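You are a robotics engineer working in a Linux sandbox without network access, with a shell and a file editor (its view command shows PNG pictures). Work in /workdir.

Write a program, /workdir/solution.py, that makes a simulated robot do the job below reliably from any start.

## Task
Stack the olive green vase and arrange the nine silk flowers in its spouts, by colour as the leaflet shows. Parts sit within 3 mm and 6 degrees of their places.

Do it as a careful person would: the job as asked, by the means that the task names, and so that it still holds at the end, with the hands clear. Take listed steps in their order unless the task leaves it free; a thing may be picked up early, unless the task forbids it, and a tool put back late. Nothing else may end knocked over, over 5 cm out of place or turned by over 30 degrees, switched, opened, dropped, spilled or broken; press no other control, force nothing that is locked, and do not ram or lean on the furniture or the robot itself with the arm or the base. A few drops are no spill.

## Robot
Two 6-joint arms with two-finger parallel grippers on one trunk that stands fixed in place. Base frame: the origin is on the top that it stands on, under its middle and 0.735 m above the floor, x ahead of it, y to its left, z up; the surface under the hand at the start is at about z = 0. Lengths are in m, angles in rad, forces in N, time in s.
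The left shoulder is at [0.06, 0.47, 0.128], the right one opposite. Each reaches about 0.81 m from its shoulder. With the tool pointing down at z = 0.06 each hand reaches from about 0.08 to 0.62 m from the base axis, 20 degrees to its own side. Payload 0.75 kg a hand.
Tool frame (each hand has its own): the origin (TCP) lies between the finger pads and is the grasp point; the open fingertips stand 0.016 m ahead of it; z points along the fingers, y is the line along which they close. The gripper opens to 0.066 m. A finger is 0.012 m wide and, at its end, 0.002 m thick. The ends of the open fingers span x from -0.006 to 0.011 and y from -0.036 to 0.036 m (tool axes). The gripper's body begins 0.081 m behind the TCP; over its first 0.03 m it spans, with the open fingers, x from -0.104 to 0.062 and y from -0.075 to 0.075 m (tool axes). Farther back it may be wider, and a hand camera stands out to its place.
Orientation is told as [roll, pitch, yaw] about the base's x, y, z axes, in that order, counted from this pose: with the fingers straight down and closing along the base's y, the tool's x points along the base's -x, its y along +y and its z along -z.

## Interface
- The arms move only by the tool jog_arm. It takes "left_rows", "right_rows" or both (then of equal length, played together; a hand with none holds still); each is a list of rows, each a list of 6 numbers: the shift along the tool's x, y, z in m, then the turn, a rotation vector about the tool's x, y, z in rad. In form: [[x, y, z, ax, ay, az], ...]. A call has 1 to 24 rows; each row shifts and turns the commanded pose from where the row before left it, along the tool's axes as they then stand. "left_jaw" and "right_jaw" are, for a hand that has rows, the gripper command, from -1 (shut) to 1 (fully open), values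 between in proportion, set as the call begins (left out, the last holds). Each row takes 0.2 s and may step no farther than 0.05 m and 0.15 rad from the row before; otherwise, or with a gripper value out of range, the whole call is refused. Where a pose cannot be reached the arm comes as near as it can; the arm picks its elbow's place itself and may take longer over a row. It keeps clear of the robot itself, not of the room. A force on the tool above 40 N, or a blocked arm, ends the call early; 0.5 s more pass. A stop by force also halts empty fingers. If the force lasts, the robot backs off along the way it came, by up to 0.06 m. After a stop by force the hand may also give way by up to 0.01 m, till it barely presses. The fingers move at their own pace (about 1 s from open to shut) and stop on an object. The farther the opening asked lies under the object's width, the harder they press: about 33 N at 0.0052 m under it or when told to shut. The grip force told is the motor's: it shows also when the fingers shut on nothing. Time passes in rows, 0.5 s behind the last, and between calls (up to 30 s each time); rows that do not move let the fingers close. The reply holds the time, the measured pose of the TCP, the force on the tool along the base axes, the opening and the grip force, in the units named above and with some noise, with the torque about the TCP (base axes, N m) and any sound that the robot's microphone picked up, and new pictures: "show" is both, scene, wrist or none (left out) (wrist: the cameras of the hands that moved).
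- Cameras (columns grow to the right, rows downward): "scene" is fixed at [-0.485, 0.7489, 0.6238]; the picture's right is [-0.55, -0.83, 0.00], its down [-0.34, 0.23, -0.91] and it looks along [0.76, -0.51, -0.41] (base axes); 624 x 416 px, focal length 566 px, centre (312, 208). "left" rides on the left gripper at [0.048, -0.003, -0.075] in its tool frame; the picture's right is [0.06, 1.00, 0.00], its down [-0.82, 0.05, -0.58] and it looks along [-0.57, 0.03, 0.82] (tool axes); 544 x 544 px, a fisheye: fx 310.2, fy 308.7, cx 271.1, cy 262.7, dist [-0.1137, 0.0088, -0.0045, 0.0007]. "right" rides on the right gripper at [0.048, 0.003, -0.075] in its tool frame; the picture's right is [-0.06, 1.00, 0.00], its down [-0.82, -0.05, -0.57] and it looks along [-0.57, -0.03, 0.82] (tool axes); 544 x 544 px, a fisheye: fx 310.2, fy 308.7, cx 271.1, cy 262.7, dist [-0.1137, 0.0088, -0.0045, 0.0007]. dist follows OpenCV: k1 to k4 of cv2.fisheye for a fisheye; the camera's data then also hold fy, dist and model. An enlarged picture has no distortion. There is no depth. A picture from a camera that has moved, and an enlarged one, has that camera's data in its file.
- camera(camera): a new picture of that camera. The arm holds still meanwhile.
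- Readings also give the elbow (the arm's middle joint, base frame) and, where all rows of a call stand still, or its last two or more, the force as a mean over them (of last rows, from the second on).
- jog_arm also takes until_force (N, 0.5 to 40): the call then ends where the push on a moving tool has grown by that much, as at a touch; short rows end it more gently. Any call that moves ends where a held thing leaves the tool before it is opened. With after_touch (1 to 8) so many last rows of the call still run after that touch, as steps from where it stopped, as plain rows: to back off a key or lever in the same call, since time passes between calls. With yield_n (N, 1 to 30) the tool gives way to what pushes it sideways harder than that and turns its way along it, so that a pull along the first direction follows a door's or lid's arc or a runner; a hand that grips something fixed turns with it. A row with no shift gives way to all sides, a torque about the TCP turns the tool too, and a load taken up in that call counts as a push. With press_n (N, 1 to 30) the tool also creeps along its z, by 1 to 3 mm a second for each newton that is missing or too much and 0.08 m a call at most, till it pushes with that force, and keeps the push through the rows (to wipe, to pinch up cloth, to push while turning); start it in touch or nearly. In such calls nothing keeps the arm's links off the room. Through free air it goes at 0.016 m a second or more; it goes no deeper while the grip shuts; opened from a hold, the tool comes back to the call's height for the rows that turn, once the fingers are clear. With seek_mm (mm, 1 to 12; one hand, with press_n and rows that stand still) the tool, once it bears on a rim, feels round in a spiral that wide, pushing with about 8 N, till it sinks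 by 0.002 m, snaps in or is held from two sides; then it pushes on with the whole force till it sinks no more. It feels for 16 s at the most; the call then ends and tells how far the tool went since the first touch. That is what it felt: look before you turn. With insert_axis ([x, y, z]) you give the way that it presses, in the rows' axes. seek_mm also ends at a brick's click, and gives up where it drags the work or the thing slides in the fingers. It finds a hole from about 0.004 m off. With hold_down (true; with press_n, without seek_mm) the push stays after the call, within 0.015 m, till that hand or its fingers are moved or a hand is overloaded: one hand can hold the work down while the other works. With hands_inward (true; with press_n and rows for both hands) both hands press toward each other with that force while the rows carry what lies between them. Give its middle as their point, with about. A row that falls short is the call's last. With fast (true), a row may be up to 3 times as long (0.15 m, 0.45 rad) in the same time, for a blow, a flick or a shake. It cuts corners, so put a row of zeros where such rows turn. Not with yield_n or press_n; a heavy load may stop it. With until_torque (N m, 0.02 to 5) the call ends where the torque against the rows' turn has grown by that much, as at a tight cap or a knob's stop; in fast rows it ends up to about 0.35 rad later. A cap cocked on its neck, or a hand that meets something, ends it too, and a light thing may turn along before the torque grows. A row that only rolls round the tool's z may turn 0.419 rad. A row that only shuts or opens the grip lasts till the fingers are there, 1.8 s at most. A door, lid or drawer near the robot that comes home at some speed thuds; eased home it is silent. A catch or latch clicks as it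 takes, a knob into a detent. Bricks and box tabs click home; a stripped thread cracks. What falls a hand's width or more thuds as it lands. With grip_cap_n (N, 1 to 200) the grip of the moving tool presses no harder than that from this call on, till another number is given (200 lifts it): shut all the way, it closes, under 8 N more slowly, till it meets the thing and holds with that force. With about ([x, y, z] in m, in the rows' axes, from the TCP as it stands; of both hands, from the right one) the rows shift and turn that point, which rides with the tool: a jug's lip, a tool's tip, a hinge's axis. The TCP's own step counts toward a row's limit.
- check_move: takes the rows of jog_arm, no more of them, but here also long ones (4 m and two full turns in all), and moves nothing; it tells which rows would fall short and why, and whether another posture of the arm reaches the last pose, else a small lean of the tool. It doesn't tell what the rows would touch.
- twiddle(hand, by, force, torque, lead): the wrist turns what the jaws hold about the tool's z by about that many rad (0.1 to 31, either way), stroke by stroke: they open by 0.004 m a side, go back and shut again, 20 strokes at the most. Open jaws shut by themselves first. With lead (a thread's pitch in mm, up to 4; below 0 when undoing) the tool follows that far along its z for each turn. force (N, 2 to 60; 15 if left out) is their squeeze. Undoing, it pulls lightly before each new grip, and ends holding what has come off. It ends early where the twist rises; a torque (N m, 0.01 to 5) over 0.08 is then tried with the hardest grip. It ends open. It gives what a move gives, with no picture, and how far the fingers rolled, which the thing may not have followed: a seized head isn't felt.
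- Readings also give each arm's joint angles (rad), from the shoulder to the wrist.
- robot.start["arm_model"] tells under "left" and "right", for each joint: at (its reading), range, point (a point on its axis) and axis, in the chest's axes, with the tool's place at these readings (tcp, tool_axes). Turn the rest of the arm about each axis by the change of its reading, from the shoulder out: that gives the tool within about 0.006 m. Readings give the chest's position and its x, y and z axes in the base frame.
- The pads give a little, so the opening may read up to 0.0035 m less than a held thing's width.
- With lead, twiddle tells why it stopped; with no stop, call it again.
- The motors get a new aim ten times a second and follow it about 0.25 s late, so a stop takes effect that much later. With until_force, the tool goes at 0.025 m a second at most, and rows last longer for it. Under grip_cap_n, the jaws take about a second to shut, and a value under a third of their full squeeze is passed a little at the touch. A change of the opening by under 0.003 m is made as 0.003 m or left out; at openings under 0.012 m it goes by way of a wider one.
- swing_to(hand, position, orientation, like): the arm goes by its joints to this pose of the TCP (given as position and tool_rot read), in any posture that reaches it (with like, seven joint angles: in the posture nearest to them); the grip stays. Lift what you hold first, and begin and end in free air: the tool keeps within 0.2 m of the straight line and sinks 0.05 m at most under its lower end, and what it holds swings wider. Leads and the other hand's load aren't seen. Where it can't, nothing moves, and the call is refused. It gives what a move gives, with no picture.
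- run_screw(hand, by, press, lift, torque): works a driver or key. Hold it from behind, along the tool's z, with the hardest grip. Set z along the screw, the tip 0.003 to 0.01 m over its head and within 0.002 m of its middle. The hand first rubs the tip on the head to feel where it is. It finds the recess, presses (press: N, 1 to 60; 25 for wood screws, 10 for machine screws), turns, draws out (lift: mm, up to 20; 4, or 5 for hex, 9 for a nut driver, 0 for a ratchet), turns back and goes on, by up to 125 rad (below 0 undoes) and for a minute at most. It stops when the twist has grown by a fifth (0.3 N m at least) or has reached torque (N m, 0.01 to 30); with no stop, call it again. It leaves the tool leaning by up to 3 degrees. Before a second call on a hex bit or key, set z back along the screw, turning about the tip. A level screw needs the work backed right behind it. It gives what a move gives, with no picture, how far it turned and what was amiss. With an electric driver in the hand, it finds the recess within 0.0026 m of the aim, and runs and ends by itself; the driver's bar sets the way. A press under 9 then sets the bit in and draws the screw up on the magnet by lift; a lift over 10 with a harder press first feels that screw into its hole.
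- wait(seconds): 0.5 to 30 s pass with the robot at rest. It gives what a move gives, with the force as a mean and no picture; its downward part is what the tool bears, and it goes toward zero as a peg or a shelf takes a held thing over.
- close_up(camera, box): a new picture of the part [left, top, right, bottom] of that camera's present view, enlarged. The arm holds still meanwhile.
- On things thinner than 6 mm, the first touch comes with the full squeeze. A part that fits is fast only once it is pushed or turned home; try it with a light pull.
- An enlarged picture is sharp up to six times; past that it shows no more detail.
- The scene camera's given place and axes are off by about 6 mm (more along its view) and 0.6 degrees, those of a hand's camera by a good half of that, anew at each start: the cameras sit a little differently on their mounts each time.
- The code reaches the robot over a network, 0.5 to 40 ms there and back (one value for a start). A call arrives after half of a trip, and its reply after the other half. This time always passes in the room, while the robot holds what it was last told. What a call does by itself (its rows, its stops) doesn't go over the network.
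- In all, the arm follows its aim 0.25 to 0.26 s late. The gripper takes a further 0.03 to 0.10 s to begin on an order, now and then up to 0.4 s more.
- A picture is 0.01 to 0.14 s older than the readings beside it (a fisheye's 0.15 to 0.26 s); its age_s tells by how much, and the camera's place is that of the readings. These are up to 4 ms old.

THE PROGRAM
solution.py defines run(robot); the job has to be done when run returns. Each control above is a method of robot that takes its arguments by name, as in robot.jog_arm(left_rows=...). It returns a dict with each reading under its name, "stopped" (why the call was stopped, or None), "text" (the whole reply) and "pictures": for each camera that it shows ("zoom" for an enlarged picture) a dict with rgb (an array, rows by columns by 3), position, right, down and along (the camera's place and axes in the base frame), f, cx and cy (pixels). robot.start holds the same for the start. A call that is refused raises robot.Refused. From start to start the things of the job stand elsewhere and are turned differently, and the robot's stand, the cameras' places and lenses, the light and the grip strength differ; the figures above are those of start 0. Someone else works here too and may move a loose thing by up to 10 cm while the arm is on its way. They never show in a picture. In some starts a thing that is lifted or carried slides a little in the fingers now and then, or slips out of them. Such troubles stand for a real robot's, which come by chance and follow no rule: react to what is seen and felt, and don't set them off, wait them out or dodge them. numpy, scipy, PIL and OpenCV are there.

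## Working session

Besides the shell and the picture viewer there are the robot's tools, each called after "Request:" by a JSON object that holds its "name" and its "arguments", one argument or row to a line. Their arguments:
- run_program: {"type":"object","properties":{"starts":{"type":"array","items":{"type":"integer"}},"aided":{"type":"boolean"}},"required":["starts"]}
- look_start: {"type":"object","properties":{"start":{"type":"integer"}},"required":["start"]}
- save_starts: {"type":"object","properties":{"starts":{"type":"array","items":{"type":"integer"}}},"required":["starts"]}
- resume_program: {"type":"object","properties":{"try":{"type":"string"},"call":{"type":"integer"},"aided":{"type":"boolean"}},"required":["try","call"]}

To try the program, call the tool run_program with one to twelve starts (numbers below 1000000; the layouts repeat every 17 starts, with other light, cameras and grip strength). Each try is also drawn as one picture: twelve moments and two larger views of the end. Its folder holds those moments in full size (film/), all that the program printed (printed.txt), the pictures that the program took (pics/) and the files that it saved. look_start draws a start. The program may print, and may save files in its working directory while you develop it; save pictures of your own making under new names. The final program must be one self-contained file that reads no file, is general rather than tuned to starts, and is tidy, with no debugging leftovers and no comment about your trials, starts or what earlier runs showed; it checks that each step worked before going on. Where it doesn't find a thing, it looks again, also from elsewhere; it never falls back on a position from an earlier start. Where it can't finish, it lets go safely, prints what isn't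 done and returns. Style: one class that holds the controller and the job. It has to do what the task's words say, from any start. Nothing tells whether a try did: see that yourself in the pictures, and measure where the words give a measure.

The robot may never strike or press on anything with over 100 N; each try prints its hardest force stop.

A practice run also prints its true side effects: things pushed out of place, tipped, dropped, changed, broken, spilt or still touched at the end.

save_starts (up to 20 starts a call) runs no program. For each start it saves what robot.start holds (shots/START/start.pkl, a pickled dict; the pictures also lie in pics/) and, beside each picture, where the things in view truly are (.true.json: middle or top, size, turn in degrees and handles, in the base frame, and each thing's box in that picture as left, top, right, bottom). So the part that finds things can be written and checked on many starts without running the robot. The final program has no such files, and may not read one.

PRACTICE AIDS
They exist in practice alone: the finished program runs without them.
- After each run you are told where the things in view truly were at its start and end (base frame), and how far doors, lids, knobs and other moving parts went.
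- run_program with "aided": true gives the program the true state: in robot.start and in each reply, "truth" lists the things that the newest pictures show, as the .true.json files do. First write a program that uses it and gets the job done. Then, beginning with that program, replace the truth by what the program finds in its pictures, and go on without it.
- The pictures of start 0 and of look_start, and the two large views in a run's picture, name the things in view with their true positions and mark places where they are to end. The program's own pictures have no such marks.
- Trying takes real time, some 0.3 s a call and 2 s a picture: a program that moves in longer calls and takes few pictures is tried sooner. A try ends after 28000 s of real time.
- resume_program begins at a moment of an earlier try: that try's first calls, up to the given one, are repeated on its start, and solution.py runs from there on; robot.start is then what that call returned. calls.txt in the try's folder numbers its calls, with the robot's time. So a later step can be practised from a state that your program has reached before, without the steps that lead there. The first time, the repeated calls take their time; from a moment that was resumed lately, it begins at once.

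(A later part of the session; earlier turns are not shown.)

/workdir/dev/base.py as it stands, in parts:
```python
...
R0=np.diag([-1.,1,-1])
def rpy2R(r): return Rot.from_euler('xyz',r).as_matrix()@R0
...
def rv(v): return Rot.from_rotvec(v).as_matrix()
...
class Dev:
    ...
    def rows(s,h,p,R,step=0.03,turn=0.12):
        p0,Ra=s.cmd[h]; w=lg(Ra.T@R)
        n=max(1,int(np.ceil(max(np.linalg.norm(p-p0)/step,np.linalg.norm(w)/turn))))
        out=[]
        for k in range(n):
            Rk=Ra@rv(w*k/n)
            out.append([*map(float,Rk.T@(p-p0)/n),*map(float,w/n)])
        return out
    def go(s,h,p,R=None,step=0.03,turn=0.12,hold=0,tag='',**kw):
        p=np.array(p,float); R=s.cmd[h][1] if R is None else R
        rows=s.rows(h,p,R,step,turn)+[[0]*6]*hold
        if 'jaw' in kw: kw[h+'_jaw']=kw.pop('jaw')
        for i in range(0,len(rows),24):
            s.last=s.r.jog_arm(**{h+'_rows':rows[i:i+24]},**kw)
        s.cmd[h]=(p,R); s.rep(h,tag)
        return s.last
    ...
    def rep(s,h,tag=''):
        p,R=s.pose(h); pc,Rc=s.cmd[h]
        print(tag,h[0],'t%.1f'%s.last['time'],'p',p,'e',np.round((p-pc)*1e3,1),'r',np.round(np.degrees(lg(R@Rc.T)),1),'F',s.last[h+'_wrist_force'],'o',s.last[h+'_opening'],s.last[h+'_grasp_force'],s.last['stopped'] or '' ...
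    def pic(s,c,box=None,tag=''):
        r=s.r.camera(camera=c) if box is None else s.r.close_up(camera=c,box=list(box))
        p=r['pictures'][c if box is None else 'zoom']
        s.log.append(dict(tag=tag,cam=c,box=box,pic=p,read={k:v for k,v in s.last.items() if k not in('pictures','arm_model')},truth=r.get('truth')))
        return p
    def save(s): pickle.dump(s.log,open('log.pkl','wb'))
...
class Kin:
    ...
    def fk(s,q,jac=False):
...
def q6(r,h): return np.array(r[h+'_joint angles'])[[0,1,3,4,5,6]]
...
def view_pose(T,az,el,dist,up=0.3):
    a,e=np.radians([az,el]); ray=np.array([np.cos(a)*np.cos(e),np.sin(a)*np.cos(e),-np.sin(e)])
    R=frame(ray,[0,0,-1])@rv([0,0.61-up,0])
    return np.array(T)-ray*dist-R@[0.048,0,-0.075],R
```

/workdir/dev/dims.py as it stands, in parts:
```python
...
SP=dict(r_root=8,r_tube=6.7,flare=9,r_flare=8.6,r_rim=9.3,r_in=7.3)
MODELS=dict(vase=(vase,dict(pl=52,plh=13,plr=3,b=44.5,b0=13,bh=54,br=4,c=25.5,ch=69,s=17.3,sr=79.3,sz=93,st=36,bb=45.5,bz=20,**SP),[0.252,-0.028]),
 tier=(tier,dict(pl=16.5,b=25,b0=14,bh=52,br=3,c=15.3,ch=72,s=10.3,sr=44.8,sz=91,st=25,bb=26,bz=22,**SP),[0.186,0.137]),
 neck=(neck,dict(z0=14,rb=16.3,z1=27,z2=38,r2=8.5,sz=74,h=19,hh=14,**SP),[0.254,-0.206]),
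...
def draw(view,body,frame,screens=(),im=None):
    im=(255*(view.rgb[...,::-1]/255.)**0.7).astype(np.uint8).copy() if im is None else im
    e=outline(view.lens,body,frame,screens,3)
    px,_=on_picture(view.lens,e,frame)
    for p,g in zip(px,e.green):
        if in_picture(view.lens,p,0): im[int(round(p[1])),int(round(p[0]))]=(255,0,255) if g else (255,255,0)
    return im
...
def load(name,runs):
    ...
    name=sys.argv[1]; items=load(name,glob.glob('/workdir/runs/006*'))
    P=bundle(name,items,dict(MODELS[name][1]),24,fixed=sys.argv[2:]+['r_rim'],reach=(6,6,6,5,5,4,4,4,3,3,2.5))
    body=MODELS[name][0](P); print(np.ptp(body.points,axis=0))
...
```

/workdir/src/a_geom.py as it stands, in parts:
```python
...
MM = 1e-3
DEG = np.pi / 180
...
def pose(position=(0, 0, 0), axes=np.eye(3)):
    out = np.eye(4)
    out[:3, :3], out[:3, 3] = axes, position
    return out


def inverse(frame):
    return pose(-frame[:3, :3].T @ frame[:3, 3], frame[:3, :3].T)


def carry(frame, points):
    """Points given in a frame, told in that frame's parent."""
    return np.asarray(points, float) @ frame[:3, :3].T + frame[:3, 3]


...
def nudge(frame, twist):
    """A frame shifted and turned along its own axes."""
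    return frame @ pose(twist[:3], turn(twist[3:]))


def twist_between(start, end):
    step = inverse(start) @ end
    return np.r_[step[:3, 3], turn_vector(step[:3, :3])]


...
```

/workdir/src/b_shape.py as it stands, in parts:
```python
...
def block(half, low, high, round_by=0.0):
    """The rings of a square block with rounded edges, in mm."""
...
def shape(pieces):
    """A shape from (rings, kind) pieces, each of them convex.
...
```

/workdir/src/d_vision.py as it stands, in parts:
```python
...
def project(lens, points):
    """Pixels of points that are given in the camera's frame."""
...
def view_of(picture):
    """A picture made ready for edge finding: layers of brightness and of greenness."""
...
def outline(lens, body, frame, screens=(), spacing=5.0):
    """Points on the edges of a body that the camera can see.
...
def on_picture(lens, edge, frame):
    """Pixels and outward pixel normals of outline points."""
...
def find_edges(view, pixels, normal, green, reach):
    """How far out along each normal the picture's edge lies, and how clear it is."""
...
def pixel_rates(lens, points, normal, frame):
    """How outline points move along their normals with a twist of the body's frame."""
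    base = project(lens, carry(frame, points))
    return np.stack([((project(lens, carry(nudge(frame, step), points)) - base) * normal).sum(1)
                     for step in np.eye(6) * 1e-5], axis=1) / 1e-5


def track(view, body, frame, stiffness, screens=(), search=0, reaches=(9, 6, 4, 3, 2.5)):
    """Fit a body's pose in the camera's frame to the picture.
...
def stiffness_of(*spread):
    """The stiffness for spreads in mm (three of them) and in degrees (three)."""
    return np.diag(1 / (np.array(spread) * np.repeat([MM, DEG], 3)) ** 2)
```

View /tmp/m.png

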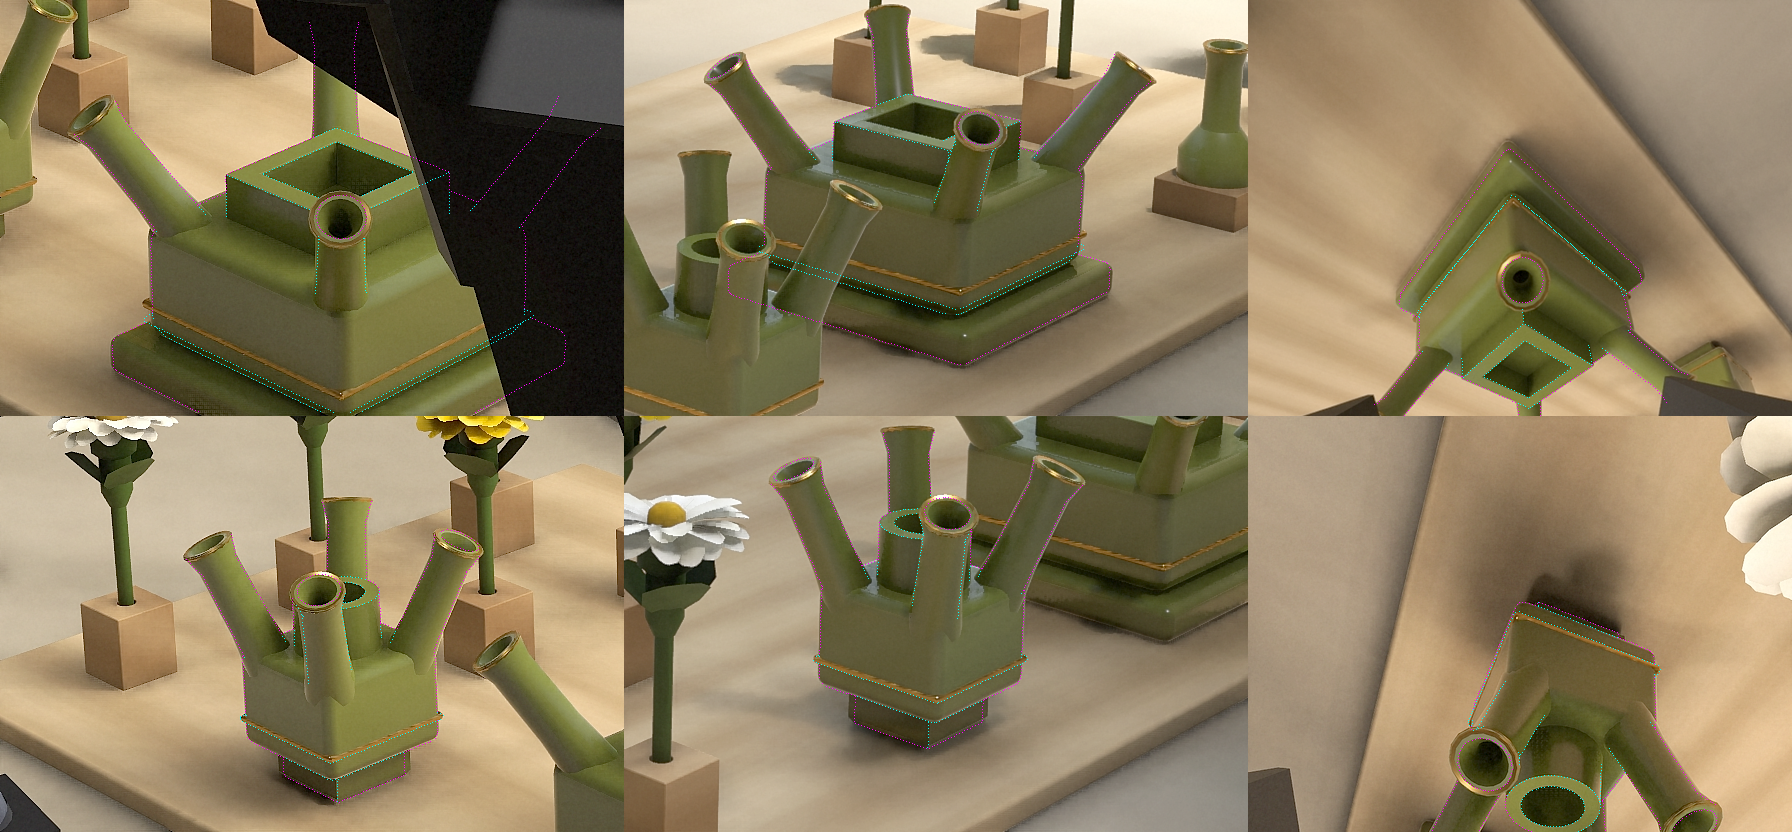

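```bash
cd /workdir; python3 - <<'EOF'
s=open('dev/dims.py').read()
s=s.replace("pl=52,plh=13,plr=3,b=44.5,b0=13,bh=54,br=4,c=25.5,ch=69,s=17.3,sr=79.3,sz=93,st=36,bb=45.5,bz=20","pl=53.5,plh=13,plr=3,b=45,b0=15,bh=55,br=4,c=25.6,ch=70.7,s=17.3,sr=79.3,sz=93.3,st=35.3,bb=46,bz=25")
s=s.replace("pl=16.5,b=25,b0=14,bh=52,br=3,c=15.3,ch=72,s=10.3,sr=44.8,sz=91,st=25,bb=26,bz=22","pl=17,b=25.2,b0=14,bh=52,br=3,c=15.4,ch=71.7,s=10.35,sr=44.8,sz=91.2,st=24.6,bb=26.2,bz=23.2")
s=s.replace("reach=(6,6,6,5,5,4,4,4,3,3,2.5)","reach=(4,4,3,3,2.5)").replace("1]),24,","1]),16,")
open('dev/dims.py','w').write(s)
EOF
python3 dev/dims.py vase sr sz & python3 dev/dims.py tier sr sz pl; wait
cat > /tmp/b.py <<'EOF'
exec(open('/workdir/dev/dims.py').read().split("if __name__")[0])
np.set_printoptions(precision=1,suppress=True,linewidth=200)
D=[]
for n in('vase','tier'): D+=[(n,)+x for x in pickle.load(open(f'/tmp/{n}.pkl','rb'))[1]]
for run in sorted({d[1] for d in D}):
  for h in('left','right'):
    print(run[-8:],h)
    for n,r,c,read,Cr,Ct,m in D:
        if r!=run or c!=h: continue
        T=pose(read[h+'_position'],Rotation.from_euler('xyz',read[h+'_tool_rot']).as_matrix()@np.diag([-1.,1,-1]))
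        Tt=Ct@inverse(Cr)@T; tw=twist_between(T,Tt)
        print(n,'%.2f'%m,'tool',tw[:3]*1e3,tw[3:]/DEG,'world',T[:3,:3]@tw[:3]*1e3,T[:3,:3]@tw[3:]/DEG,np.array(read[h+'_joint angles'])[[0,1,3,4,5,6]])
EOF
python3 /tmp/b.py
```

```text
tier match [0.75 0.8  0.83 0.9 ] {'pl': 17.0, 'b': 25.34, 'b0': 13.61, 'bh': 52.07, 'br': 3.46, 'c': 15.45, 'ch': 71.65, 's': 10.39, 'sr': 44.8, 'sz': 91.2, 'st': 24.31, 'bb': 26.15, 'bz': 23.15, 'r_root': 7.88, 'r_tube': 6.74, 'flare': 9.8, 'r_flare': 9.08, 'r_rim': 9.3, 'r_in': 7.35}
[0.08098418 0.08098418 0.09493719]
vase match [0.74 0.89 0.93 0.96] {'pl': 53.39, 'plh': 13.39, 'plr': 2.44, 'b': 45.61, 'b0': 12.74, 'bh': 55.26, 'br': 7.71, 'c': 25.61, 'ch': 70.88, 's': 17.31, 'sr': 79.3, 'sz': 93.3, 'st': 35.61, 'bb': 46.07, 'bz': 25.36, 'r_root': 8.01, 'r_tube': 6.68, 'flare': 10.6, 'r_flare': 8.6, 'r_rim': 9.3, 'r_in': 7.39}
[0.12899016 0.12899016 0.09859663]
6_start1 left
vase 0.94 tool [-3.   1.   2.5] [ 1.9 -1.1 -4. ] world [ 1.  -3.6 -1.5] [-1.1  3.   3.3] [ 1.1  0.2  1.4  0.1  1.2 -0.5]
vase 0.91 tool [-0.7  2.7  4. ] [ 2.5  0.6 -3.6] world [ 3.3 -0.2 -3.6] [-1.2  3.2  2.8] [ 1.3  0.2  1.5 -0.1  1.2  0.2]
vase 0.89 tool [-0.1  3.8  4.3] [ 1.9  2.2 -3.3] world [ 2.8  2.8 -4.2] [-1.1  3.2  2.8] [ 1.3  0.4  1.2 -0.2  1.4  0.8]
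vase 0.94 tool [-1.2  3.8  4.1] [ 1.4  0.6 -4.9] world [ 4.9 -0.8 -2.8] [-1.3  3.5  3.5] [ 1.3 -0.1  1.9 -0.2  0.8  0.4]
vase 0.94 tool [-6.1  3.   0.4] [ 0.4 -1.9 -4.5] world [ 2.  -5.8  3. ] [-1.5  3.1  3.5] [ 0.9  0.   1.8  0.5  1.  -1.1]
vase 0.91 tool [-8.1  2.1 -3.6] [-0.1 -1.4 -3. ] world [-1.9 -5.6  6.9] [-0.3  1.9  2.7] [ 0.9  0.4  1.2  0.5  1.4 -1.5]
tier 0.76 tool [-0.1 -2.2  2.7] [ 2.4 -1.4 -3.4] world [-2.2 -0.  -2.7] [-1.4  2.3  3.5] [ 1.2 -0.   1.7 -0.   1.5 -0.4]
tier 0.90 tool [ 0.4 -1.4  1.9] [ 1.9  0.9 -4.3] world [-1.1 -0.9 -1.9] [-0.8  3.1  3.6] [ 1.3 -0.4  2.1 -0.1  1.2  0.3]
tier 0.83 tool [4.  2.9 3.6] [ 1.7  1.2 -3.9] world [-1.2  4.  -4.4] [-1.6  2.3  3.4] [ 1.4 -0.2  2.  -0.2  1.3  0.9]
tier 0.84 tool [ 2.1 -0.3  2.1] [ 1.3  0.8 -4.6] world [-0.6  0.5 -2.9] [-1.1  3.3  3.3] [ 1.4 -0.7  2.4 -0.3  1.   0.5]
tier 0.81 tool [-8.3 -0.  -1.1] [-0.6 -1.9 -3.3] world [-1.2 -6.5  5.2] [-1.7  1.4  3.1] [ 0.7 -0.5  2.3  0.5  1.1 -1.2]
tier 0.87 tool [-8.3  2.6 -0.3] [-1.2 -2.3 -3.3] world [-2.6 -7.2  4.1] [-1.5  1.8  3.5] [ 0.7 -0.2  2.   0.5  1.4 -1.7]
tier 0.85 tool [3.6 3.5 2.8] [ 0.4  2.  -2.8] world [-3.5  3.5 -3. ] [-0.6  2.   2.8] [ 1.3 -0.1  1.7 -0.   1.5  1.3]
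6_start1 right
vase 0.88 tool [-4.7 -1.3  9.1] [ 0.9 -0.7 -0.8] world [ 1.2  4.1 -9.4] [ 0.7 -0.9  0.9] [ 1.2  0.5  1.1 -0.   1.7 -0.4]
vase 0.90 tool [-5.8 -1.   8. ] [ 0.   0.3 -1. ] world [ 4.8  6.3 -6. ] [-0.4 -0.1  0.9] [ 1.2  0.   1.7 -0.1  1.1  0.2]
vase 0.94 tool [-4.5 -1.9  7.9] [-1.   0.5 -1. ] world [ 6.3  1.5 -6.7] [0.4 0.8 1.2] [ 1.3  0.2  1.5 -0.2  1.3  0.8]
vase 0.80 tool [-7.  -0.6  3.3] [-0.1  1.2 -1.1] world [4.4 6.3 0.9] [-1.3  0.1  1. ] [ 1.3 -0.3  2.1 -0.2  0.7  0.3]
vase 0.95 tool [-3.3 -2.5  9.2] [ 1.1  0.1 -1. ] world [ 1.1  8.1 -5.9] [ 0.1 -1.5  0.3] [ 0.8 -0.1  1.9  0.5  1.  -1.2]
vase 0.96 tool [-4.8 -2.2 10.1] [ 1.3  0.8 -0.8] world [-4.   8.4 -6.7] [ 0.3 -1.7  0.1] [ 0.8  0.2  1.5  0.5  1.4 -1.6]
vase 0.95 tool [-5.8 -3.9  9.9] [ 0.9  0.8 -0.9] world [-4.7  7.4 -8.5] [ 0.6 -1.2  0.7] [ 1.   0.4  1.1  0.2  1.7 -1.6]
vase 0.95 tool [-5.7 -2.1  9.4] [ 0.9  0.  -1.3] world [ 0.5  8.4 -7.4] [ 0.2 -1.2  1. ] [ 1.   0.1  1.6  0.2  1.2 -0.8]
vase 0.95 tool [-3.8 -0.7  9.6] [-0.4  0.6 -1.2] world [ 4.2 -0.7 -9.4] [0.4 0.5 1.2] [ 1.2  0.4  1.1 -0.   1.7  1.2]
vase 0.95 tool [-1.  -2.4  9.3] [-0.8  0.3 -1. ] world [-1.1 -2.1 -9.3] [ 0.8 -0.3  1. ] [1.2 0.5 0.9 0.  1.7 1.9]
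6_start2 left
vase 0.87 tool [-11.6  -4.3   4.8] [ 2.9  0.  -0.2] world [ -4.3 -12.5  -1.3] [ 0.   2.8 -0.6] [ 1.1  0.2  1.5  0.1  1.2 -0.5]
vase 0.90 tool [-4.5 -3.7  7.6] [ 2.8  0.1 -0.2] world [ 0.  -7.4 -6. ] [-1.3  2.5 -0.6] [ 1.3  0.2  1.5 -0.1  1.2  0.2]
vase 0.89 tool [-3.5 -0.6  9.2] [2.5 2.3 0.6] world [ 4.4 -3.2 -8.3] [-0.8  3.2 -1.1] [ 1.3  0.4  1.2 -0.2  1.4  0.8]
vase 0.91 tool [-4.4 -1.   7.1] [ 1.8  0.5 -1.5] world [ 2.9 -6.9 -3.8] [-0.7  2.2  0.3] [ 1.3 -0.1  1.9 -0.2  0.8  0.4]
vase 0.96 tool [-11.1  -2.    3. ] [ 0.4 -2.7 -1. ] world [ -3.8 -10.5   3.4] [-2.5  1.3  0.7] [ 0.9  0.   1.8  0.5  1.  -1.1]
vase 0.87 tool [-14.6  -2.7  -0.6] [-0.6 -2.2  0.7] world [-10.3  -7.9   7.2] [-2.2  0.7 -0.4] [ 0.9  0.4  1.2  0.5  1.4 -1.5]
tier 0.85 tool [-8.6 -8.1  6. ] [ 3.3 -0.4  0.7] world [-8.  -8.4 -6.5] [-0.5  3.4 -0.5] [ 1.2 -0.   1.7 -0.   1.5 -0.4]
tier 0.85 tool [-2.2 -7.8  5.8] [ 2.4  0.1 -0.7] world [-4.8 -7.2 -4.9] [-1.1  2.2 -0. ] [ 1.3 -0.4  2.1 -0.1  1.2  0.3]
tier 0.80 tool [ 0.8 -3.1  8.4] [ 1.8  1.6 -0.6] world [-0.7 -3.2 -8.4] [-0.8  2.3  0.2] [ 1.4 -0.2  2.  -0.2  1.3  0.9]
tier 0.82 tool [-0.3 -6.6  5.6] [ 1.8  0.6 -1.1] world [-4.1 -6.  -4.7] [-0.5  2.1  0. ] [ 1.4 -0.7  2.4 -0.2  1.   0.5]
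tier 0.86 tool [-13.4  -4.6   2.4] [-0.7 -3.2 -0.2] world [ -6.8 -11.7   4.8] [-3.2  0.   0.5] [ 0.7 -0.5  2.3  0.5  1.1 -1.2]
tier 0.88 tool [-12.7   0.2   2.3] [-1.1 -3.7  0.5] world [-7.8 -9.6  3.8] [-3.6  1.5 -0. ] [ 0.7 -0.1  2.   0.5  1.4 -1.7]
tier 0.75 tool [-0.1 -0.9  8.5] [0.9 2.6 0.8] world [ 0.5 -0.9 -8.5] [-0.8  2.5 -0.8] [ 1.3 -0.1  1.7 -0.   1.5  1.3]
6_start2 right
vase 0.89 tool [-0.9 -2.4  2.8] [ 0.2 -0.4  4.7] world [ 2.4  0.7 -2.9] [ 0.4 -0.5 -4.7] [ 1.2  0.5  1.1 -0.   1.7 -0.4]
vase 0.87 tool [-5.6 -3.4  1.6] [-0.2  0.8  4.3] world [5.8 3.4 0.1] [ 0.1  1.6 -4.1] [ 1.2  0.   1.7 -0.   1.1  0.2]
vase 0.95 tool [-5.3 -4.4  1.9] [-1.   0.7  4.4] world [ 7.1 -1.  -0.6] [ 1.4  1.6 -4.1] [ 1.3  0.2  1.5 -0.2  1.3  0.8]
vase 0.82 tool [-7.2 -2.  -2.2] [-0.2  1.8  4.8] world [4.1 3.3 5.7] [-0.2  3.2 -4. ] [ 1.3 -0.3  2.1 -0.2  0.8  0.3]
vase 0.95 tool [-2.2 -0.1  4.1] [-0.1  0.3  4.1] world [-0.5  4.  -2.3] [-0.6  2.2 -3.5] [ 0.8 -0.1  1.9  0.5  1.  -1.2]
vase 0.95 tool [-3.   0.8  4.4] [0.2 0.4 4.5] world [-3.6  3.1 -2.5] [-1.5  1.2 -4.1] [ 0.8  0.2  1.5  0.5  1.4 -1.6]
vase 0.96 tool [-3.  -0.   3.6] [-0.1  0.6  4.6] world [-3.2  1.9 -2.8] [-1.2  0.1 -4.4] [ 1.   0.4  1.   0.2  1.7 -1.6]
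vase 0.94 tool [-2.6 -1.8  3.7] [-0.3  0.4  4.2] world [ 1.1  3.8 -2.9] [-0.7  1.4 -3.9] [ 1.   0.1  1.6  0.2  1.2 -0.8]
vase 0.93 tool [-5.6 -3.2  3.6] [-0.5  0.3  4.5] world [ 5.8 -3.2 -3.3] [ 0.7  0.3 -4.4] [ 1.2  0.4  1.1 -0.   1.7  1.2]
vase 0.93 tool [-4.8 -2.4  2.9] [-0.7  0.   4.5] world [ 2.1 -4.8 -3.1] [ 0.4 -0.2 -4.5] [1.2 0.5 0.9 0.  1.7 1.9]
```

```bash
cd /workdir; cat > /tmp/c.py <<'EOF'
exec(open('/workdir/dev/dims.py').read().split("if __name__")[0])
sys.path.insert(0,'/workdir/dev'); from base import Kin,q6,rpy2R
from scipy.optimize import least_squares
np.set_printoptions(precision=1,suppress=True,linewidth=200)
D=[]
for n in('vase','tier'): D+=[(n,)+x for x in pickle.load(open(f'/tmp/{n}.pkl','rb'))[1]]
for run in sorted({d[1] for d in D}):
  st=pickle.load(open('/workdir/shots/%s/start.pkl'%run.split('start')[1],'rb'))
  for h in('left','right'):
    K=Kin(st,h); rows=[]
    for n,r,c,read,Cr,Ct,m in D:
        if r!=run or c!=h: continue
        T=pose(read[h+'_position'],rpy2R(read[h+'_tool_rot'])); tw=twist_between(T,Ct@inverse(Cr)@T)
        q=q6(read,h); J=K.fk(q,True)[2]; Rt=np.kron(np.eye(2),T[:3,:3].T); Jt=Rt@J
        p=T[:3,3]; Jb=Rt@np.block([[np.eye(3),np.cross(np.eye(3),p-K.pt[0]).T],[np.zeros((3,3)),np.eye(3)]])
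        Jc=np.block([[np.eye(3),np.cross(np.eye(3),-np.array([.048,0,-.075])).T],[np.zeros((3,3)),np.eye(3)]])
        c=p-T[:3,2]*0.11; g=np.array([-(J[:3,j]+np.cross(J[3:,j],c-p))[2] for j in range(6)])
        rows.append((tw,Jt,Jb,Jc,g,n))
    W=np.repeat([1/0.001,1/(0.3*DEG)],3)
    for name,sj,sb,sg in [('joints',3,0.001,1e-4),('j+base',3,1,1e-4),('j+grav',3,0.001,0.3),('j+b+grav',3,1,0.3)]:
        A=np.vstack([np.hstack([r[1],r[2],r[3],r[1]*r[4]])*W[:,None] for r in rows]);b=np.hstack([r[0]*W for r in rows])
        S=np.r_[np.full(6,sj*DEG),np.repeat([.005,DEG],3)*sb,np.repeat([.003,.4*DEG],3),np.full(6,sg)]
        x=np.linalg.solve(A.T@A+np.diag(1/S**2),A.T@b); res=(b-A@x).reshape(-1,6)/W
        print(run[-6:],h,name,'rms',res.std(0)[:3]*1e3,res.std(0)[3:]/DEG,'j',x[:6]/DEG,'cam',x[12:15]*1e3,x[15:18]/DEG,*(['base',x[6:9]*1e3,x[9:12]/DEG] if sb==1 else []),*(['g',x[18:]/DEG] if sg>.1 else []))
EOF
python3 /tmp/c.py
```

```text
start1 left joints rms [0.9 0.7 1.7] [0.3 0.4 0.3] j [-0.8 -0.5  0.1  2.6  0.2  2.1] cam [-2.   2.4  4.8] [-0.   0.2 -0.1]
start1 left j+base rms [0.9 0.5 1. ] [0.3 0.4 0.2] j [-1.1 -1.  -0.1  3.   0.1  1.8] cam [-2.1  3.   6.1] [ 0.3 -0.1 -0.1] base [-0.9  3.4  2.8] [ 1.2 -0.3  0.1]
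start1 left j+grav rms [1.  0.6 1.3] [0.3 0.4 0.2] j [-0.9 -1.4 -1.1  2.6  0.3  2.1] cam [-2.5  2.4  5.5] [-0.1  0.2 -0.1] g [ 0.   2.   4.2  4.3 -3.1  0. ]
start1 left j+b+grav rms [0.9 0.5 1. ] [0.2 0.4 0.2] j [-1.  -1.4 -0.2  3.1  0.1  1.9] cam [-2.2  2.9  6.1] [ 0.3 -0.1 -0.1] base [0.4 1.3 2.3] [ 0.7 -0.5  0.1] g [ 0.   1.5  1.6  4.2 -1.8 -0.1]
start1 right joints rms [1.2 0.6 1.7] [0.3 0.5 0.2] j [ 0.2 -0.3  0.6 -0.1 -1.1 -0.8] cam [-5.3 -2.3  7.2] [0.2 0.7 0. ]
start1 right j+base rms [0.9 0.6 1.1] [0.3 0.5 0.2] j [-0.  -0.4 -0.  -0.3 -1.2 -1.1] cam [-5.3 -2.7  7.8] [0.3 0.6 0. ] base [-5.2 -2.8  3. ] [-0.6  0.7  0. ]
start1 right j+grav rms [1.1 0.6 1.2] [0.3 0.4 0.1] j [ 0.2 -0.4  6.2 -0.  -1.2 -0.8] cam [-5.2 -2.3  8. ] [0.2 0.6 0. ] g [  0.    0.  -18.1   4.7  22.6  -0.1]
start1 right j+b+grav rms [1.  0.6 1. ] [0.3 0.4 0.1] j [ 0.  -0.2  3.3 -0.3 -1.2 -1. ] cam [-5.  -2.5  7.7] [0.2 0.5 0. ] base [-5.4 -4.2  2.5] [-1.2  0.9  0. ] g [  0.   -1.4 -11.9  -6.   20.6  -0. ]
start2 left joints rms [1.4 1.  1.8] [0.4 0.7 0.2] j [-0.9 -0.4  0.6  3.3 -0.3 -1.7] cam [-7.3 -1.6  5.9] [-0.1 -0.   0. ]
start2 left j+base rms [1.4 0.7 0.9] [0.4 0.6 0.2] j [-1.1  0.1 -0.   3.8 -0.1 -1.9] cam [-8.8 -0.4  4.5] [0.5 0.  0. ] base [-0.4  2.6 -3.5] [ 0.1 -1.1  0.1]
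start2 left j+grav rms [1.5 1.  1.6] [0.4 0.7 0.2] j [-0.9 -1.1 -0.6  3.3 -0.3 -1.7] cam [-7.5 -1.6  6. ] [-0.1  0.   0.1] g [ 0.   1.4  4.  -0.2 -8.  -0. ]
start2 left j+b+grav rms [1.4 0.8 0.9] [0.4 0.6 0.2] j [-1.1 -0.7  0.5  3.9  0.1 -1.9] cam [-8.7 -0.5  2.4] [0.5 0.2 0. ] base [ 1.4  0.1 -6.4] [-0.1 -1.3  0.1] g [  0.    1.7  -0.5  -2.6 -11.2  -0.2]
start2 right joints rms [1.4 0.7 2. ] [0.3 0.6 0.2] j [-0.1 -0.3  0.1 -0.1  0.1  4.3] cam [-4.7 -1.6  4.3] [-0.3  0.5  0.1]
start2 right j+base rms [0.9 0.6 1.3] [0.3 0.6 0.2] j [-0.3 -0.2 -0.4 -0.7 -0.1  4. ] cam [-4.7 -2.1  5.6] [-0.2  0.4  0.1] base [-6.8 -1.7  4.2] [-0.2  1.  -0. ]
start2 right j+grav rms [1.3 0.8 1.6] [0.3 0.4 0.1] j [-0.2 -0.   7.5 -0.1 -0.1  4.3] cam [-4.6 -1.5  5.1] [-0.4  0.4  0.1] g [  0.   -0.9 -24.1   4.6  29.6   0. ]
start2 right j+b+grav rms [1.  0.6 1.2] [0.3 0.4 0.2] j [-0.3  0.1  3.2 -0.8 -0.2  4.1] cam [-4.3 -1.9  6.1] [-0.2  0.3  0.1] base [-7.2 -3.3  4.4] [-0.8  1.3 -0. ] g [  0.   -1.6 -13.2  -4.   27.4   0. ]
```

```bash
cd /workdir
cat > dev/e4.py <<'EOF'
def run(robot):
    d=Dev(robot); d.rep=lambda *a: None
    P=np.array([0.33,0.12,0.23])
    for h in('left','right'):
        for j in(1,0,-0.8):
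            d.go(h,d.cmd[h][0],hold=7,jaw=j); d.pic(h,[130,130,410,410],tag='own')
        d.go(h,d.cmd[h][0],hold=7,jaw=1)
    d.go('right',[0.33,-0.15,0.27],R0)
    d.go('left',P,R0,hold=2)
    p,R=view_pose(P+[0,0,0.09],90,2,0.42); d.go('right',p,R,hold=2)
    d.pic('right',[130,30,420,320],tag='side')
    d.go('left',P,R0,hold=7,jaw=-0.8)
    d.pic('right',[200,160,350,310],tag='sidez')
    d.go('left',P,rv([0,0,1.57])@R0,hold=7,jaw=1)
    d.pic('right',[130,30,420,320],tag='front')
    d.go('left',P,hold=7,jaw=-0.8)
    d.pic('right',[200,160,350,310],tag='frontz')
    d.save()
EOF
cat dev/base.py dev/e4.py > solution.py
```

```text
(no output)
```

Request:
{"name": "run_program", "arguments": {
  "starts": [1]
}}

```text
start 1: the program ran to its end; ended at 38 s after 24 calls; force stops 0; side effects: none; picture: runs/007_start1/film.png
truly, at the start (base frame, m): vase tier middle [0.186, 0.137, 0.057], turned -78.0 degrees; vase neck middle [0.254, -0.206, 0.047], turned -78.0 degrees; silk marigold middle [0.344, 0.309, 0.067], turned -78.0 degrees; silk marigold middle [0.362, -0.229, 0.067], turned -78.0 degrees; silk marigold middle [0.292, -0.336, 0.067], turned -78.0 degrees; silk marigold middle [0.281, 0.198, 0.067], turned -78.0 degrees; silk daisy middle [0.458, -0.301, 0.067], turned -78.0 degrees; silk daisy middle [0.158, 0.269, 0.067], turned -78.0 degrees; silk daisy middle [0.251, 0.289, 0.067], turned -78.0 degrees; silk daisy middle [0.458, -0.205, 0.067], turned -78.0 degrees; silk marigold middle [0.373, 0.218, 0.067], turned -78.0 degrees; spouted vase middle [0.252, -0.028, 0.059], turned -78.0 degrees; flower kit board middle [0.335, -0.01, 0.02], turned -78.0 degrees; leaflet middle [0.589, 0.444, 0.133], turned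 -87.0 degrees
truly, at the end (base frame, m): vase tier middle [0.186, 0.137, 0.057], turned -78.0 degrees; vase neck middle [0.254, -0.206, 0.047], turned -78.0 degrees; silk marigold middle [0.344, 0.309, 0.067], turned -78.0 degrees; silk marigold middle [0.362, -0.229, 0.067], turned -78.0 degrees; silk marigold middle [0.292, -0.336, 0.067], turned -78.0 degrees; silk marigold middle [0.281, 0.198, 0.067], turned -78.0 degrees; silk daisy middle [0.458, -0.301, 0.067], turned -78.0 degrees; silk daisy middle [0.158, 0.269, 0.067], turned -78.0 degrees; silk daisy middle [0.251, 0.289, 0.067], turned -78.0 degrees; silk daisy middle [0.458, -0.205, 0.067], turned -78.0 degrees; silk marigold middle [0.373, 0.218, 0.067], turned -78.0 degrees; spouted vase middle [0.252, -0.028, 0.059], turned -78.0 degrees; flower kit board middle [0.335, -0.01, 0.02], turned -78.0 degrees; leaflet middle [0.589, 0.444, 0.133], turned -87.0 degrees
```

```bash
cd /workdir; python3 - <<'EOF'
import pickle,glob,numpy as np,cv2,sys
sys.path.insert(0,'dev'); from base import *
L=pickle.load(open('runs/007_start1/log.pkl','rb'))
out=[]
for l,ax,s,w,z0,z1 in [(L[6],0,2,150,-250,50),(L[8],1,2,110,-250,50),(L[7],0,5,50,-90,30),(L[9],1,5,50,-90,30)]:
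    p=l['pic'];T=np.array(l['read']['left_position']);R=rpy2R(l['read']['left_tool_rot'])
    xs,zs=np.meshgrid(np.arange(-w*s,w*s)/s/1e3,np.arange(z0*s,z1*s)/s/1e3)
    X=T+xs[...,None]*R[:,ax]+zs[...,None]*R[:,2]
    U=project(p,X.reshape(-1,3)).reshape(*xs.shape,2).astype(np.float32)
    im=cv2.remap(p['rgb'][...,::-1],U[...,0],U[...,1],cv2.INTER_CUBIC)
    im=(255*(im/255.)**0.5).astype(np.uint8); st=10 if s>3 else 50
    for z in range(z0,z1,st): cv2.line(im,(0,(z-z0)*s),(12,(z-z0)*s),(0,255,255));cv2.putText(im,str(z),(14,(z-z0)*s+4),0,0.4,(0,255,255))
    for x in range(-w//st*st+st,w,st): cv2.line(im,((x+w)*s,590),((x+w)*s,600),(0,255,255));cv2.putText(im,str(x),((x+w)*s-8,585),0,0.4,(0,255,255))
    out.append(im)
cv2.imwrite('/tmp/m.png',np.hstack(out))
cv2.imwrite('/tmp/m2.png',np.hstack([(255*(L[i]['pic']['rgb'][...,::-1]/255.)**0.5).astype(np.uint8) for i in (0,2,3)]))
print([l['read'][l['cam']+'_opening'] for l in L[:6]])
EOF
```

```text
[0.066, 0.033, 0.006, 0.066, 0.033, 0.006]
```

View /tmp/m.png

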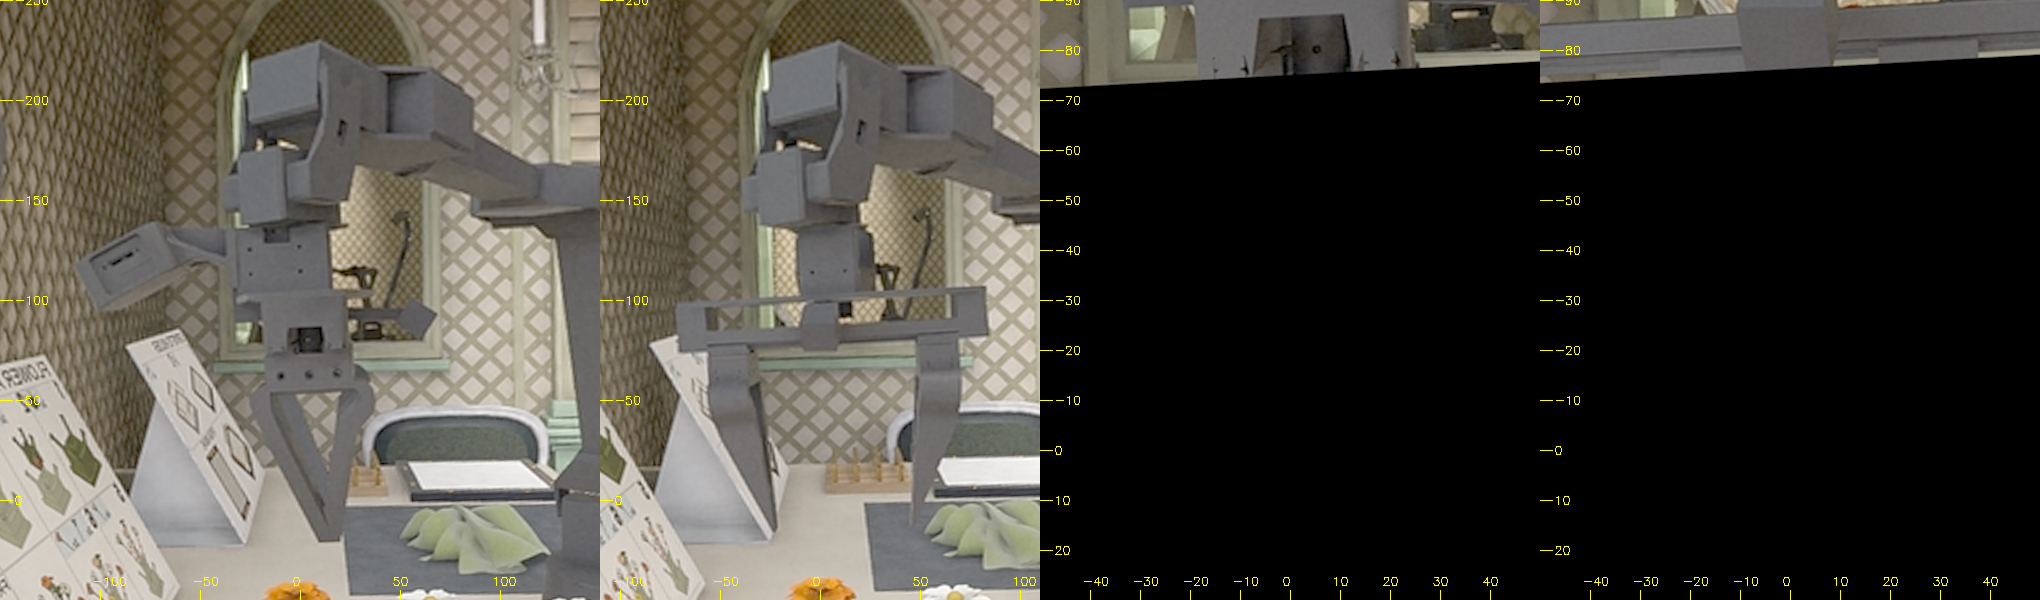

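View /tmp/m2.png

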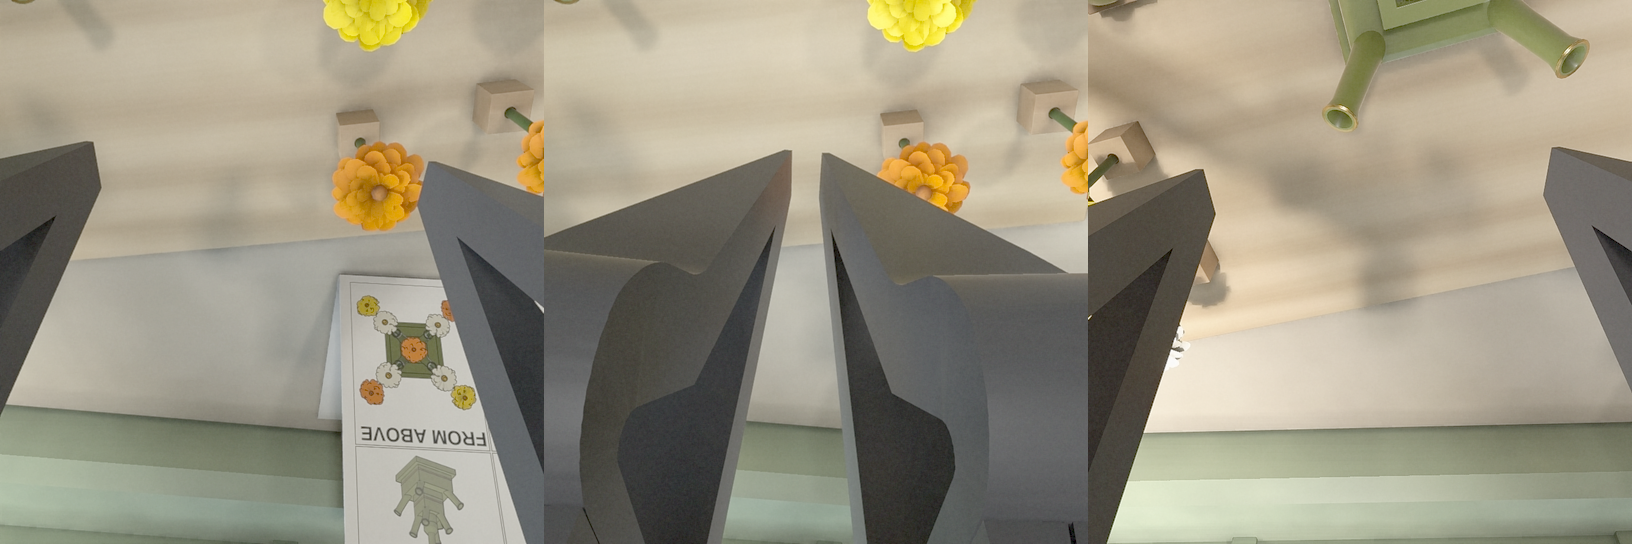

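```bash
cd /workdir
cat > /tmp/f.py <<'EOF'
exec(open('/workdir/dev/dims.py').read().split("if __name__")[0])
sys.path.insert(0,'/workdir/dev'); from base import rpy2R
np.set_printoptions(precision=1,suppress=True,linewidth=200)
def fingers(P,o):
    out=[]
    for sg in(1,-1):
        rings=[]
        for z,x0,x1,y0,y1 in[(-20,P['xc'],P['xd'],P['s'],P['u']),(16,2.5-P['w'],2.5+P['w'],P['g'],P['t'])]:
            r=np.array([[x1,o/2+y1,z],[x0,o/2+y1,z],[x0,o/2+y0,z],[x1,o/2+y0,z]]); r[:,1]*=sg; rings.append(r[::sg])
        out.append((np.array(rings)*MM,'plain'))
    b=shape(out); keep=~(np.abs(b.points[b.edges][...,2]+20*MM)<1e-6).all(1)
    b.edges,b.faces,b.kinds=b.edges[keep],b.faces[keep],b.kinds[keep]
    return b
L=pickle.load(open('/workdir/runs/007_start1/log.pkl','rb'))[:6]
P=dict(w=5.5,g=0,t=1.5,xc=-16,xd=21,s=2,u=12)
V=[view_of(l['pic']) for l in L]; O=[l['read'][l['cam']+'_opening']*1e3 for l in L]
F0=[inverse(v.camera)@pose(l['read'][l['cam']+'_position'],rpy2R(l['read'][l['cam']+'_tool_rot'])) for v,l in zip(V,L)]
F=[track(V[i],fingers(P,O[i]),F0[i],stiffness_of(5,5,5,.2,.2,.2),search=50,reaches=(20,14,9,6,4)).frame for i in(0,3)]
keys=list(P); S=stiffness_of(5,5,5,.3,.3,.3)*8
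for it,rc in enumerate([16]*4+[10]*5+[6]*5+[3]*8):
    n=len(keys); H=np.eye(n+12)*1e-2; g=np.zeros(n+12)
    for i,(v,o) in enumerate(zip(V,O)):
        k=i//3; b=fingers(P,o); e=outline(v.lens,b,F[k],spacing=3); px,nn=on_picture(v.lens,e,F[k]); gap,cl=find_edges(v,px,nn,e.green,rc)
        A=np.zeros((len(gap),n+12)); A[:,n+6*k:n+6*k+6]=pixel_rates(v.lens,e.points,nn,F[k]); a,c=b.edges[e.edge].T
        for j,kk in enumerate(keys):
            d=fingers({**P,kk:P[kk]+.01},o).points-b.points; A[:,j]=((project(v.lens,carry(F[k],e.points+d[a]*(1-e.share[:,None])+d[c]*e.share[:,None]))-px)*nn).sum(1)/.01
        w=cl/(1+(gap/(.45*rc))**2)**2; H+=A.T@(A*w[:,None]); g+=A.T@(w*gap)
    for k in(0,1): s=slice(n+6*k,n+6*k+6); H[s,s]+=S; g[s]-=S@twist_between(F0[3*k],F[k])
    d=np.linalg.solve(H,g)
    for j,kk in enumerate(keys): P[kk]+=d[j]
    F=[nudge(F[k],d[n+6*k:n+6*k+6]) for k in(0,1)]
print({k:round(float(v),2) for k,v in P.items()})
for k in(0,1): t=twist_between(inverse(F0[3*k]),inverse(F[k])); print((inverse(F[k])[:3,3]-inverse(F0[3*k])[:3,3])*1e3,t[3:]/DEG)
cv2.imwrite('/tmp/m.png',np.hstack([draw(V[i],fingers(P,O[i]),F[i//3])[100:450] for i in(0,2,4)]))
R=[]
for s in range(17):
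    st=pickle.load(open(f'/workdir/shots/{s}/start.pkl','rb'))
    for h in('left','right'):
        v=view_of(st['pictures'][h]); f0=inverse(v.camera)@pose(st[h+'_position'],rpy2R(st[h+'_tool_rot']))
        f=track(v,fingers(P,st[h+'_opening']*1e3),f0,stiffness_of(5,5,5,.2,.2,.2),search=24,reaches=(14,9,6,4,3,2.5)); R.append(np.r_[(inverse(f.frame)[:3,3]-inverse(f0)[:3,3])*1e3,f.match*10])
R=np.array(R); print(R.T); print(R.mean(0),R.std(0))
EOF
python3 /tmp/f.py
```

```text
{'w': 5.28, 'g': -0.02, 't': 0.11, 'xc': -42.8, 'xd': 14.43, 's': 18.23, 'u': 18.17}
[-2.7  3.   1.7] [-0.  -0.1 -0.2]
[-4.  -2.6  6.6] [ 0.1 -0.   0.1]
[[ 0.4 -1.6 -2.9 -3.7 -6.9 -3.5  0.7 -4.4  0.6  0.4  4.3 -2.1 -0.7 -2.1 -3.7 -1.2 -1.   1.6 -0.4 -2.5 -5.3 -5.9  3.6 -4.6 -1.8 -1.6  2.9 -0.3 -1.4 -4.3 -4.4 -1.5 -2.2 -1.6]
 [-2.3 -1.7  2.9 -2.7 -0.5 -1.   1.1  0.1 -4.   2.7 -2.3  1.7  0.2  3.2  3.5 -3.2  2.8 -1.7  3.6 -3.3 -3.5 -3.8 -0.9  4.7  1.9 -2.2 -0.5 -3.1 -3.5  0.2 -5.3 -1.4 -1.9 -3.9]
 [-0.9  4.5  2.2  7.1  0.1  2.6 -1.1  4.4 -2.6 -1.3 -3.9 -0.7  1.7  0.8 -2.1 -1.2  2.9 -0.3  0.6 -0.3 -0.9  4.7 -2.3 -0.9  0.8  1.8  0.  -3.4 -0.1  2.3  3.1 -2.7  1.4  1.9]
 [ 5.8  9.4 10.  10.   5.8  8.1  8.9  8.   8.1  6.2  8.3  8.3  8.9  7.   9.9  9.7 10.   8.8  7.5  9.9  7.7  9.7  8.6  7.   9.6  9.1  8.5  9.7  7.8  9.1  7.   9.2  8.3  7.1]]
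[-1.7 -0.7  0.5  8.4] [2.6 2.6 2.5 1.2]
```

View /tmp/m.png

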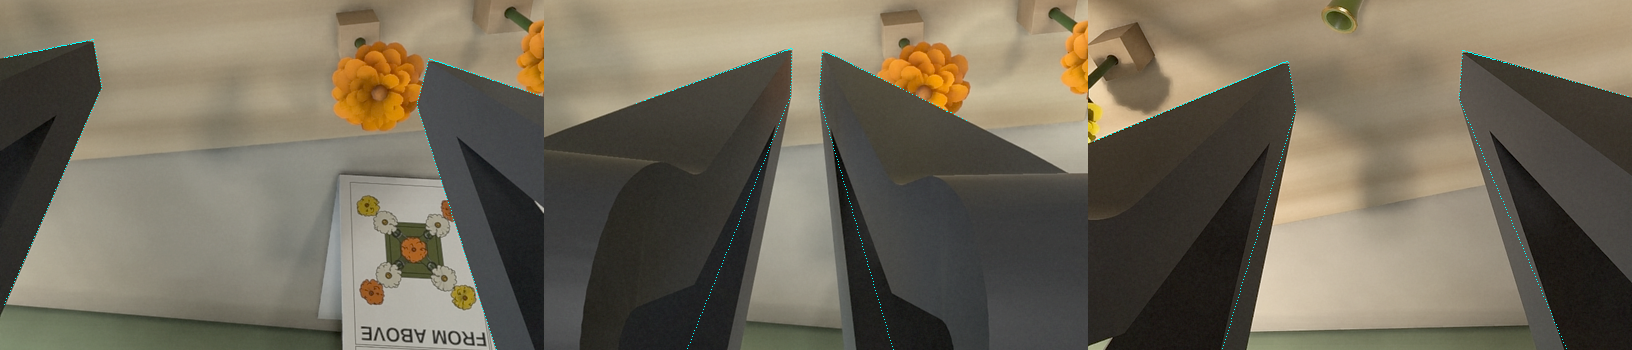

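```bash
cd /workdir; sed -i 's/^P=dict(w=5.5.*/P=dict(w=5.3,g=0,t=0.2,xc=-17,xd=21,s=3,u=13)/; s/^keys=list(P);/keys=["w","g","s","u","xc"];/; s/enumerate(\[16\]\*4+\[10\]\*5+\[6\]\*5+\[3\]\*8)/enumerate([10]*3+[6]*5+[3]*8)/' /tmp/f.py; sed -i 's/H=np.eye(n+12)\*1e-2/H=np.diag([30.]*n+[0]*12)/' /tmp/f.py; python3 /tmp/f.py
```

```text
{'w': 5.41, 'g': 0.33, 't': 0.2, 'xc': -15.47, 'xd': 21.0, 's': 3.86, 'u': 9.39}
[ 0.5  4.7 -3.6] [-0.2 -0.  -0.2]
[-1.1 -4.3  1.7] [-0.1  0.  -0.1]
[[ 1.  -1.3 -2.4 -1.6 -4.  -2.9  1.2 -2.   1.5  1.3  1.8 -1.2 -0.1 -2.2 -3.1 -0.7 -0.8  1.9 -0.9 -1.9 -4.7 -1.8  4.3 -3.6 -1.4 -1.2  3.3  0.1 -0.9 -3.7 -1.3 -0.7 -1.8  2.8]
 [ 1.2 -1.8  3.  -3.9  1.3 -1.2  1.  -1.3 -3.9  2.4  0.3  1.6  0.4  3.   3.4 -3.1  2.7 -1.5 -1.5 -3.3 -3.5 -1.3 -1.   4.7  1.9 -2.1 -0.5 -3.1 -3.5  0.1 -1.9 -1.4 -1.5 -1. ]
 [ 2.8  3.8  2.3  3.4 -2.7  3.3 -0.6 -0.1 -1.8  0.1  6.  -0.6  1.5  2.7  0.1  0.8  2.8  0.   3.3  1.9  0.2 -0.5 -2.2  2.   0.9  1.8 -0.2 -2.   0.3  2.1  0.1 -0.6  1.7 -4. ]
 [ 6.1  7.   7.1  5.6  4.8  6.4  6.9  5.4  5.8  6.7  6.5  6.2  7.   6.4  5.7  6.7  6.5  6.5  6.   6.5  6.3  4.1  8.   6.2  6.5  6.4  7.2  6.3  6.7  7.4  5.6  6.5  7.   6.5]]
[-0.8 -0.5  0.8  6.4] [2.1 2.3 2.1 0.7]
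```

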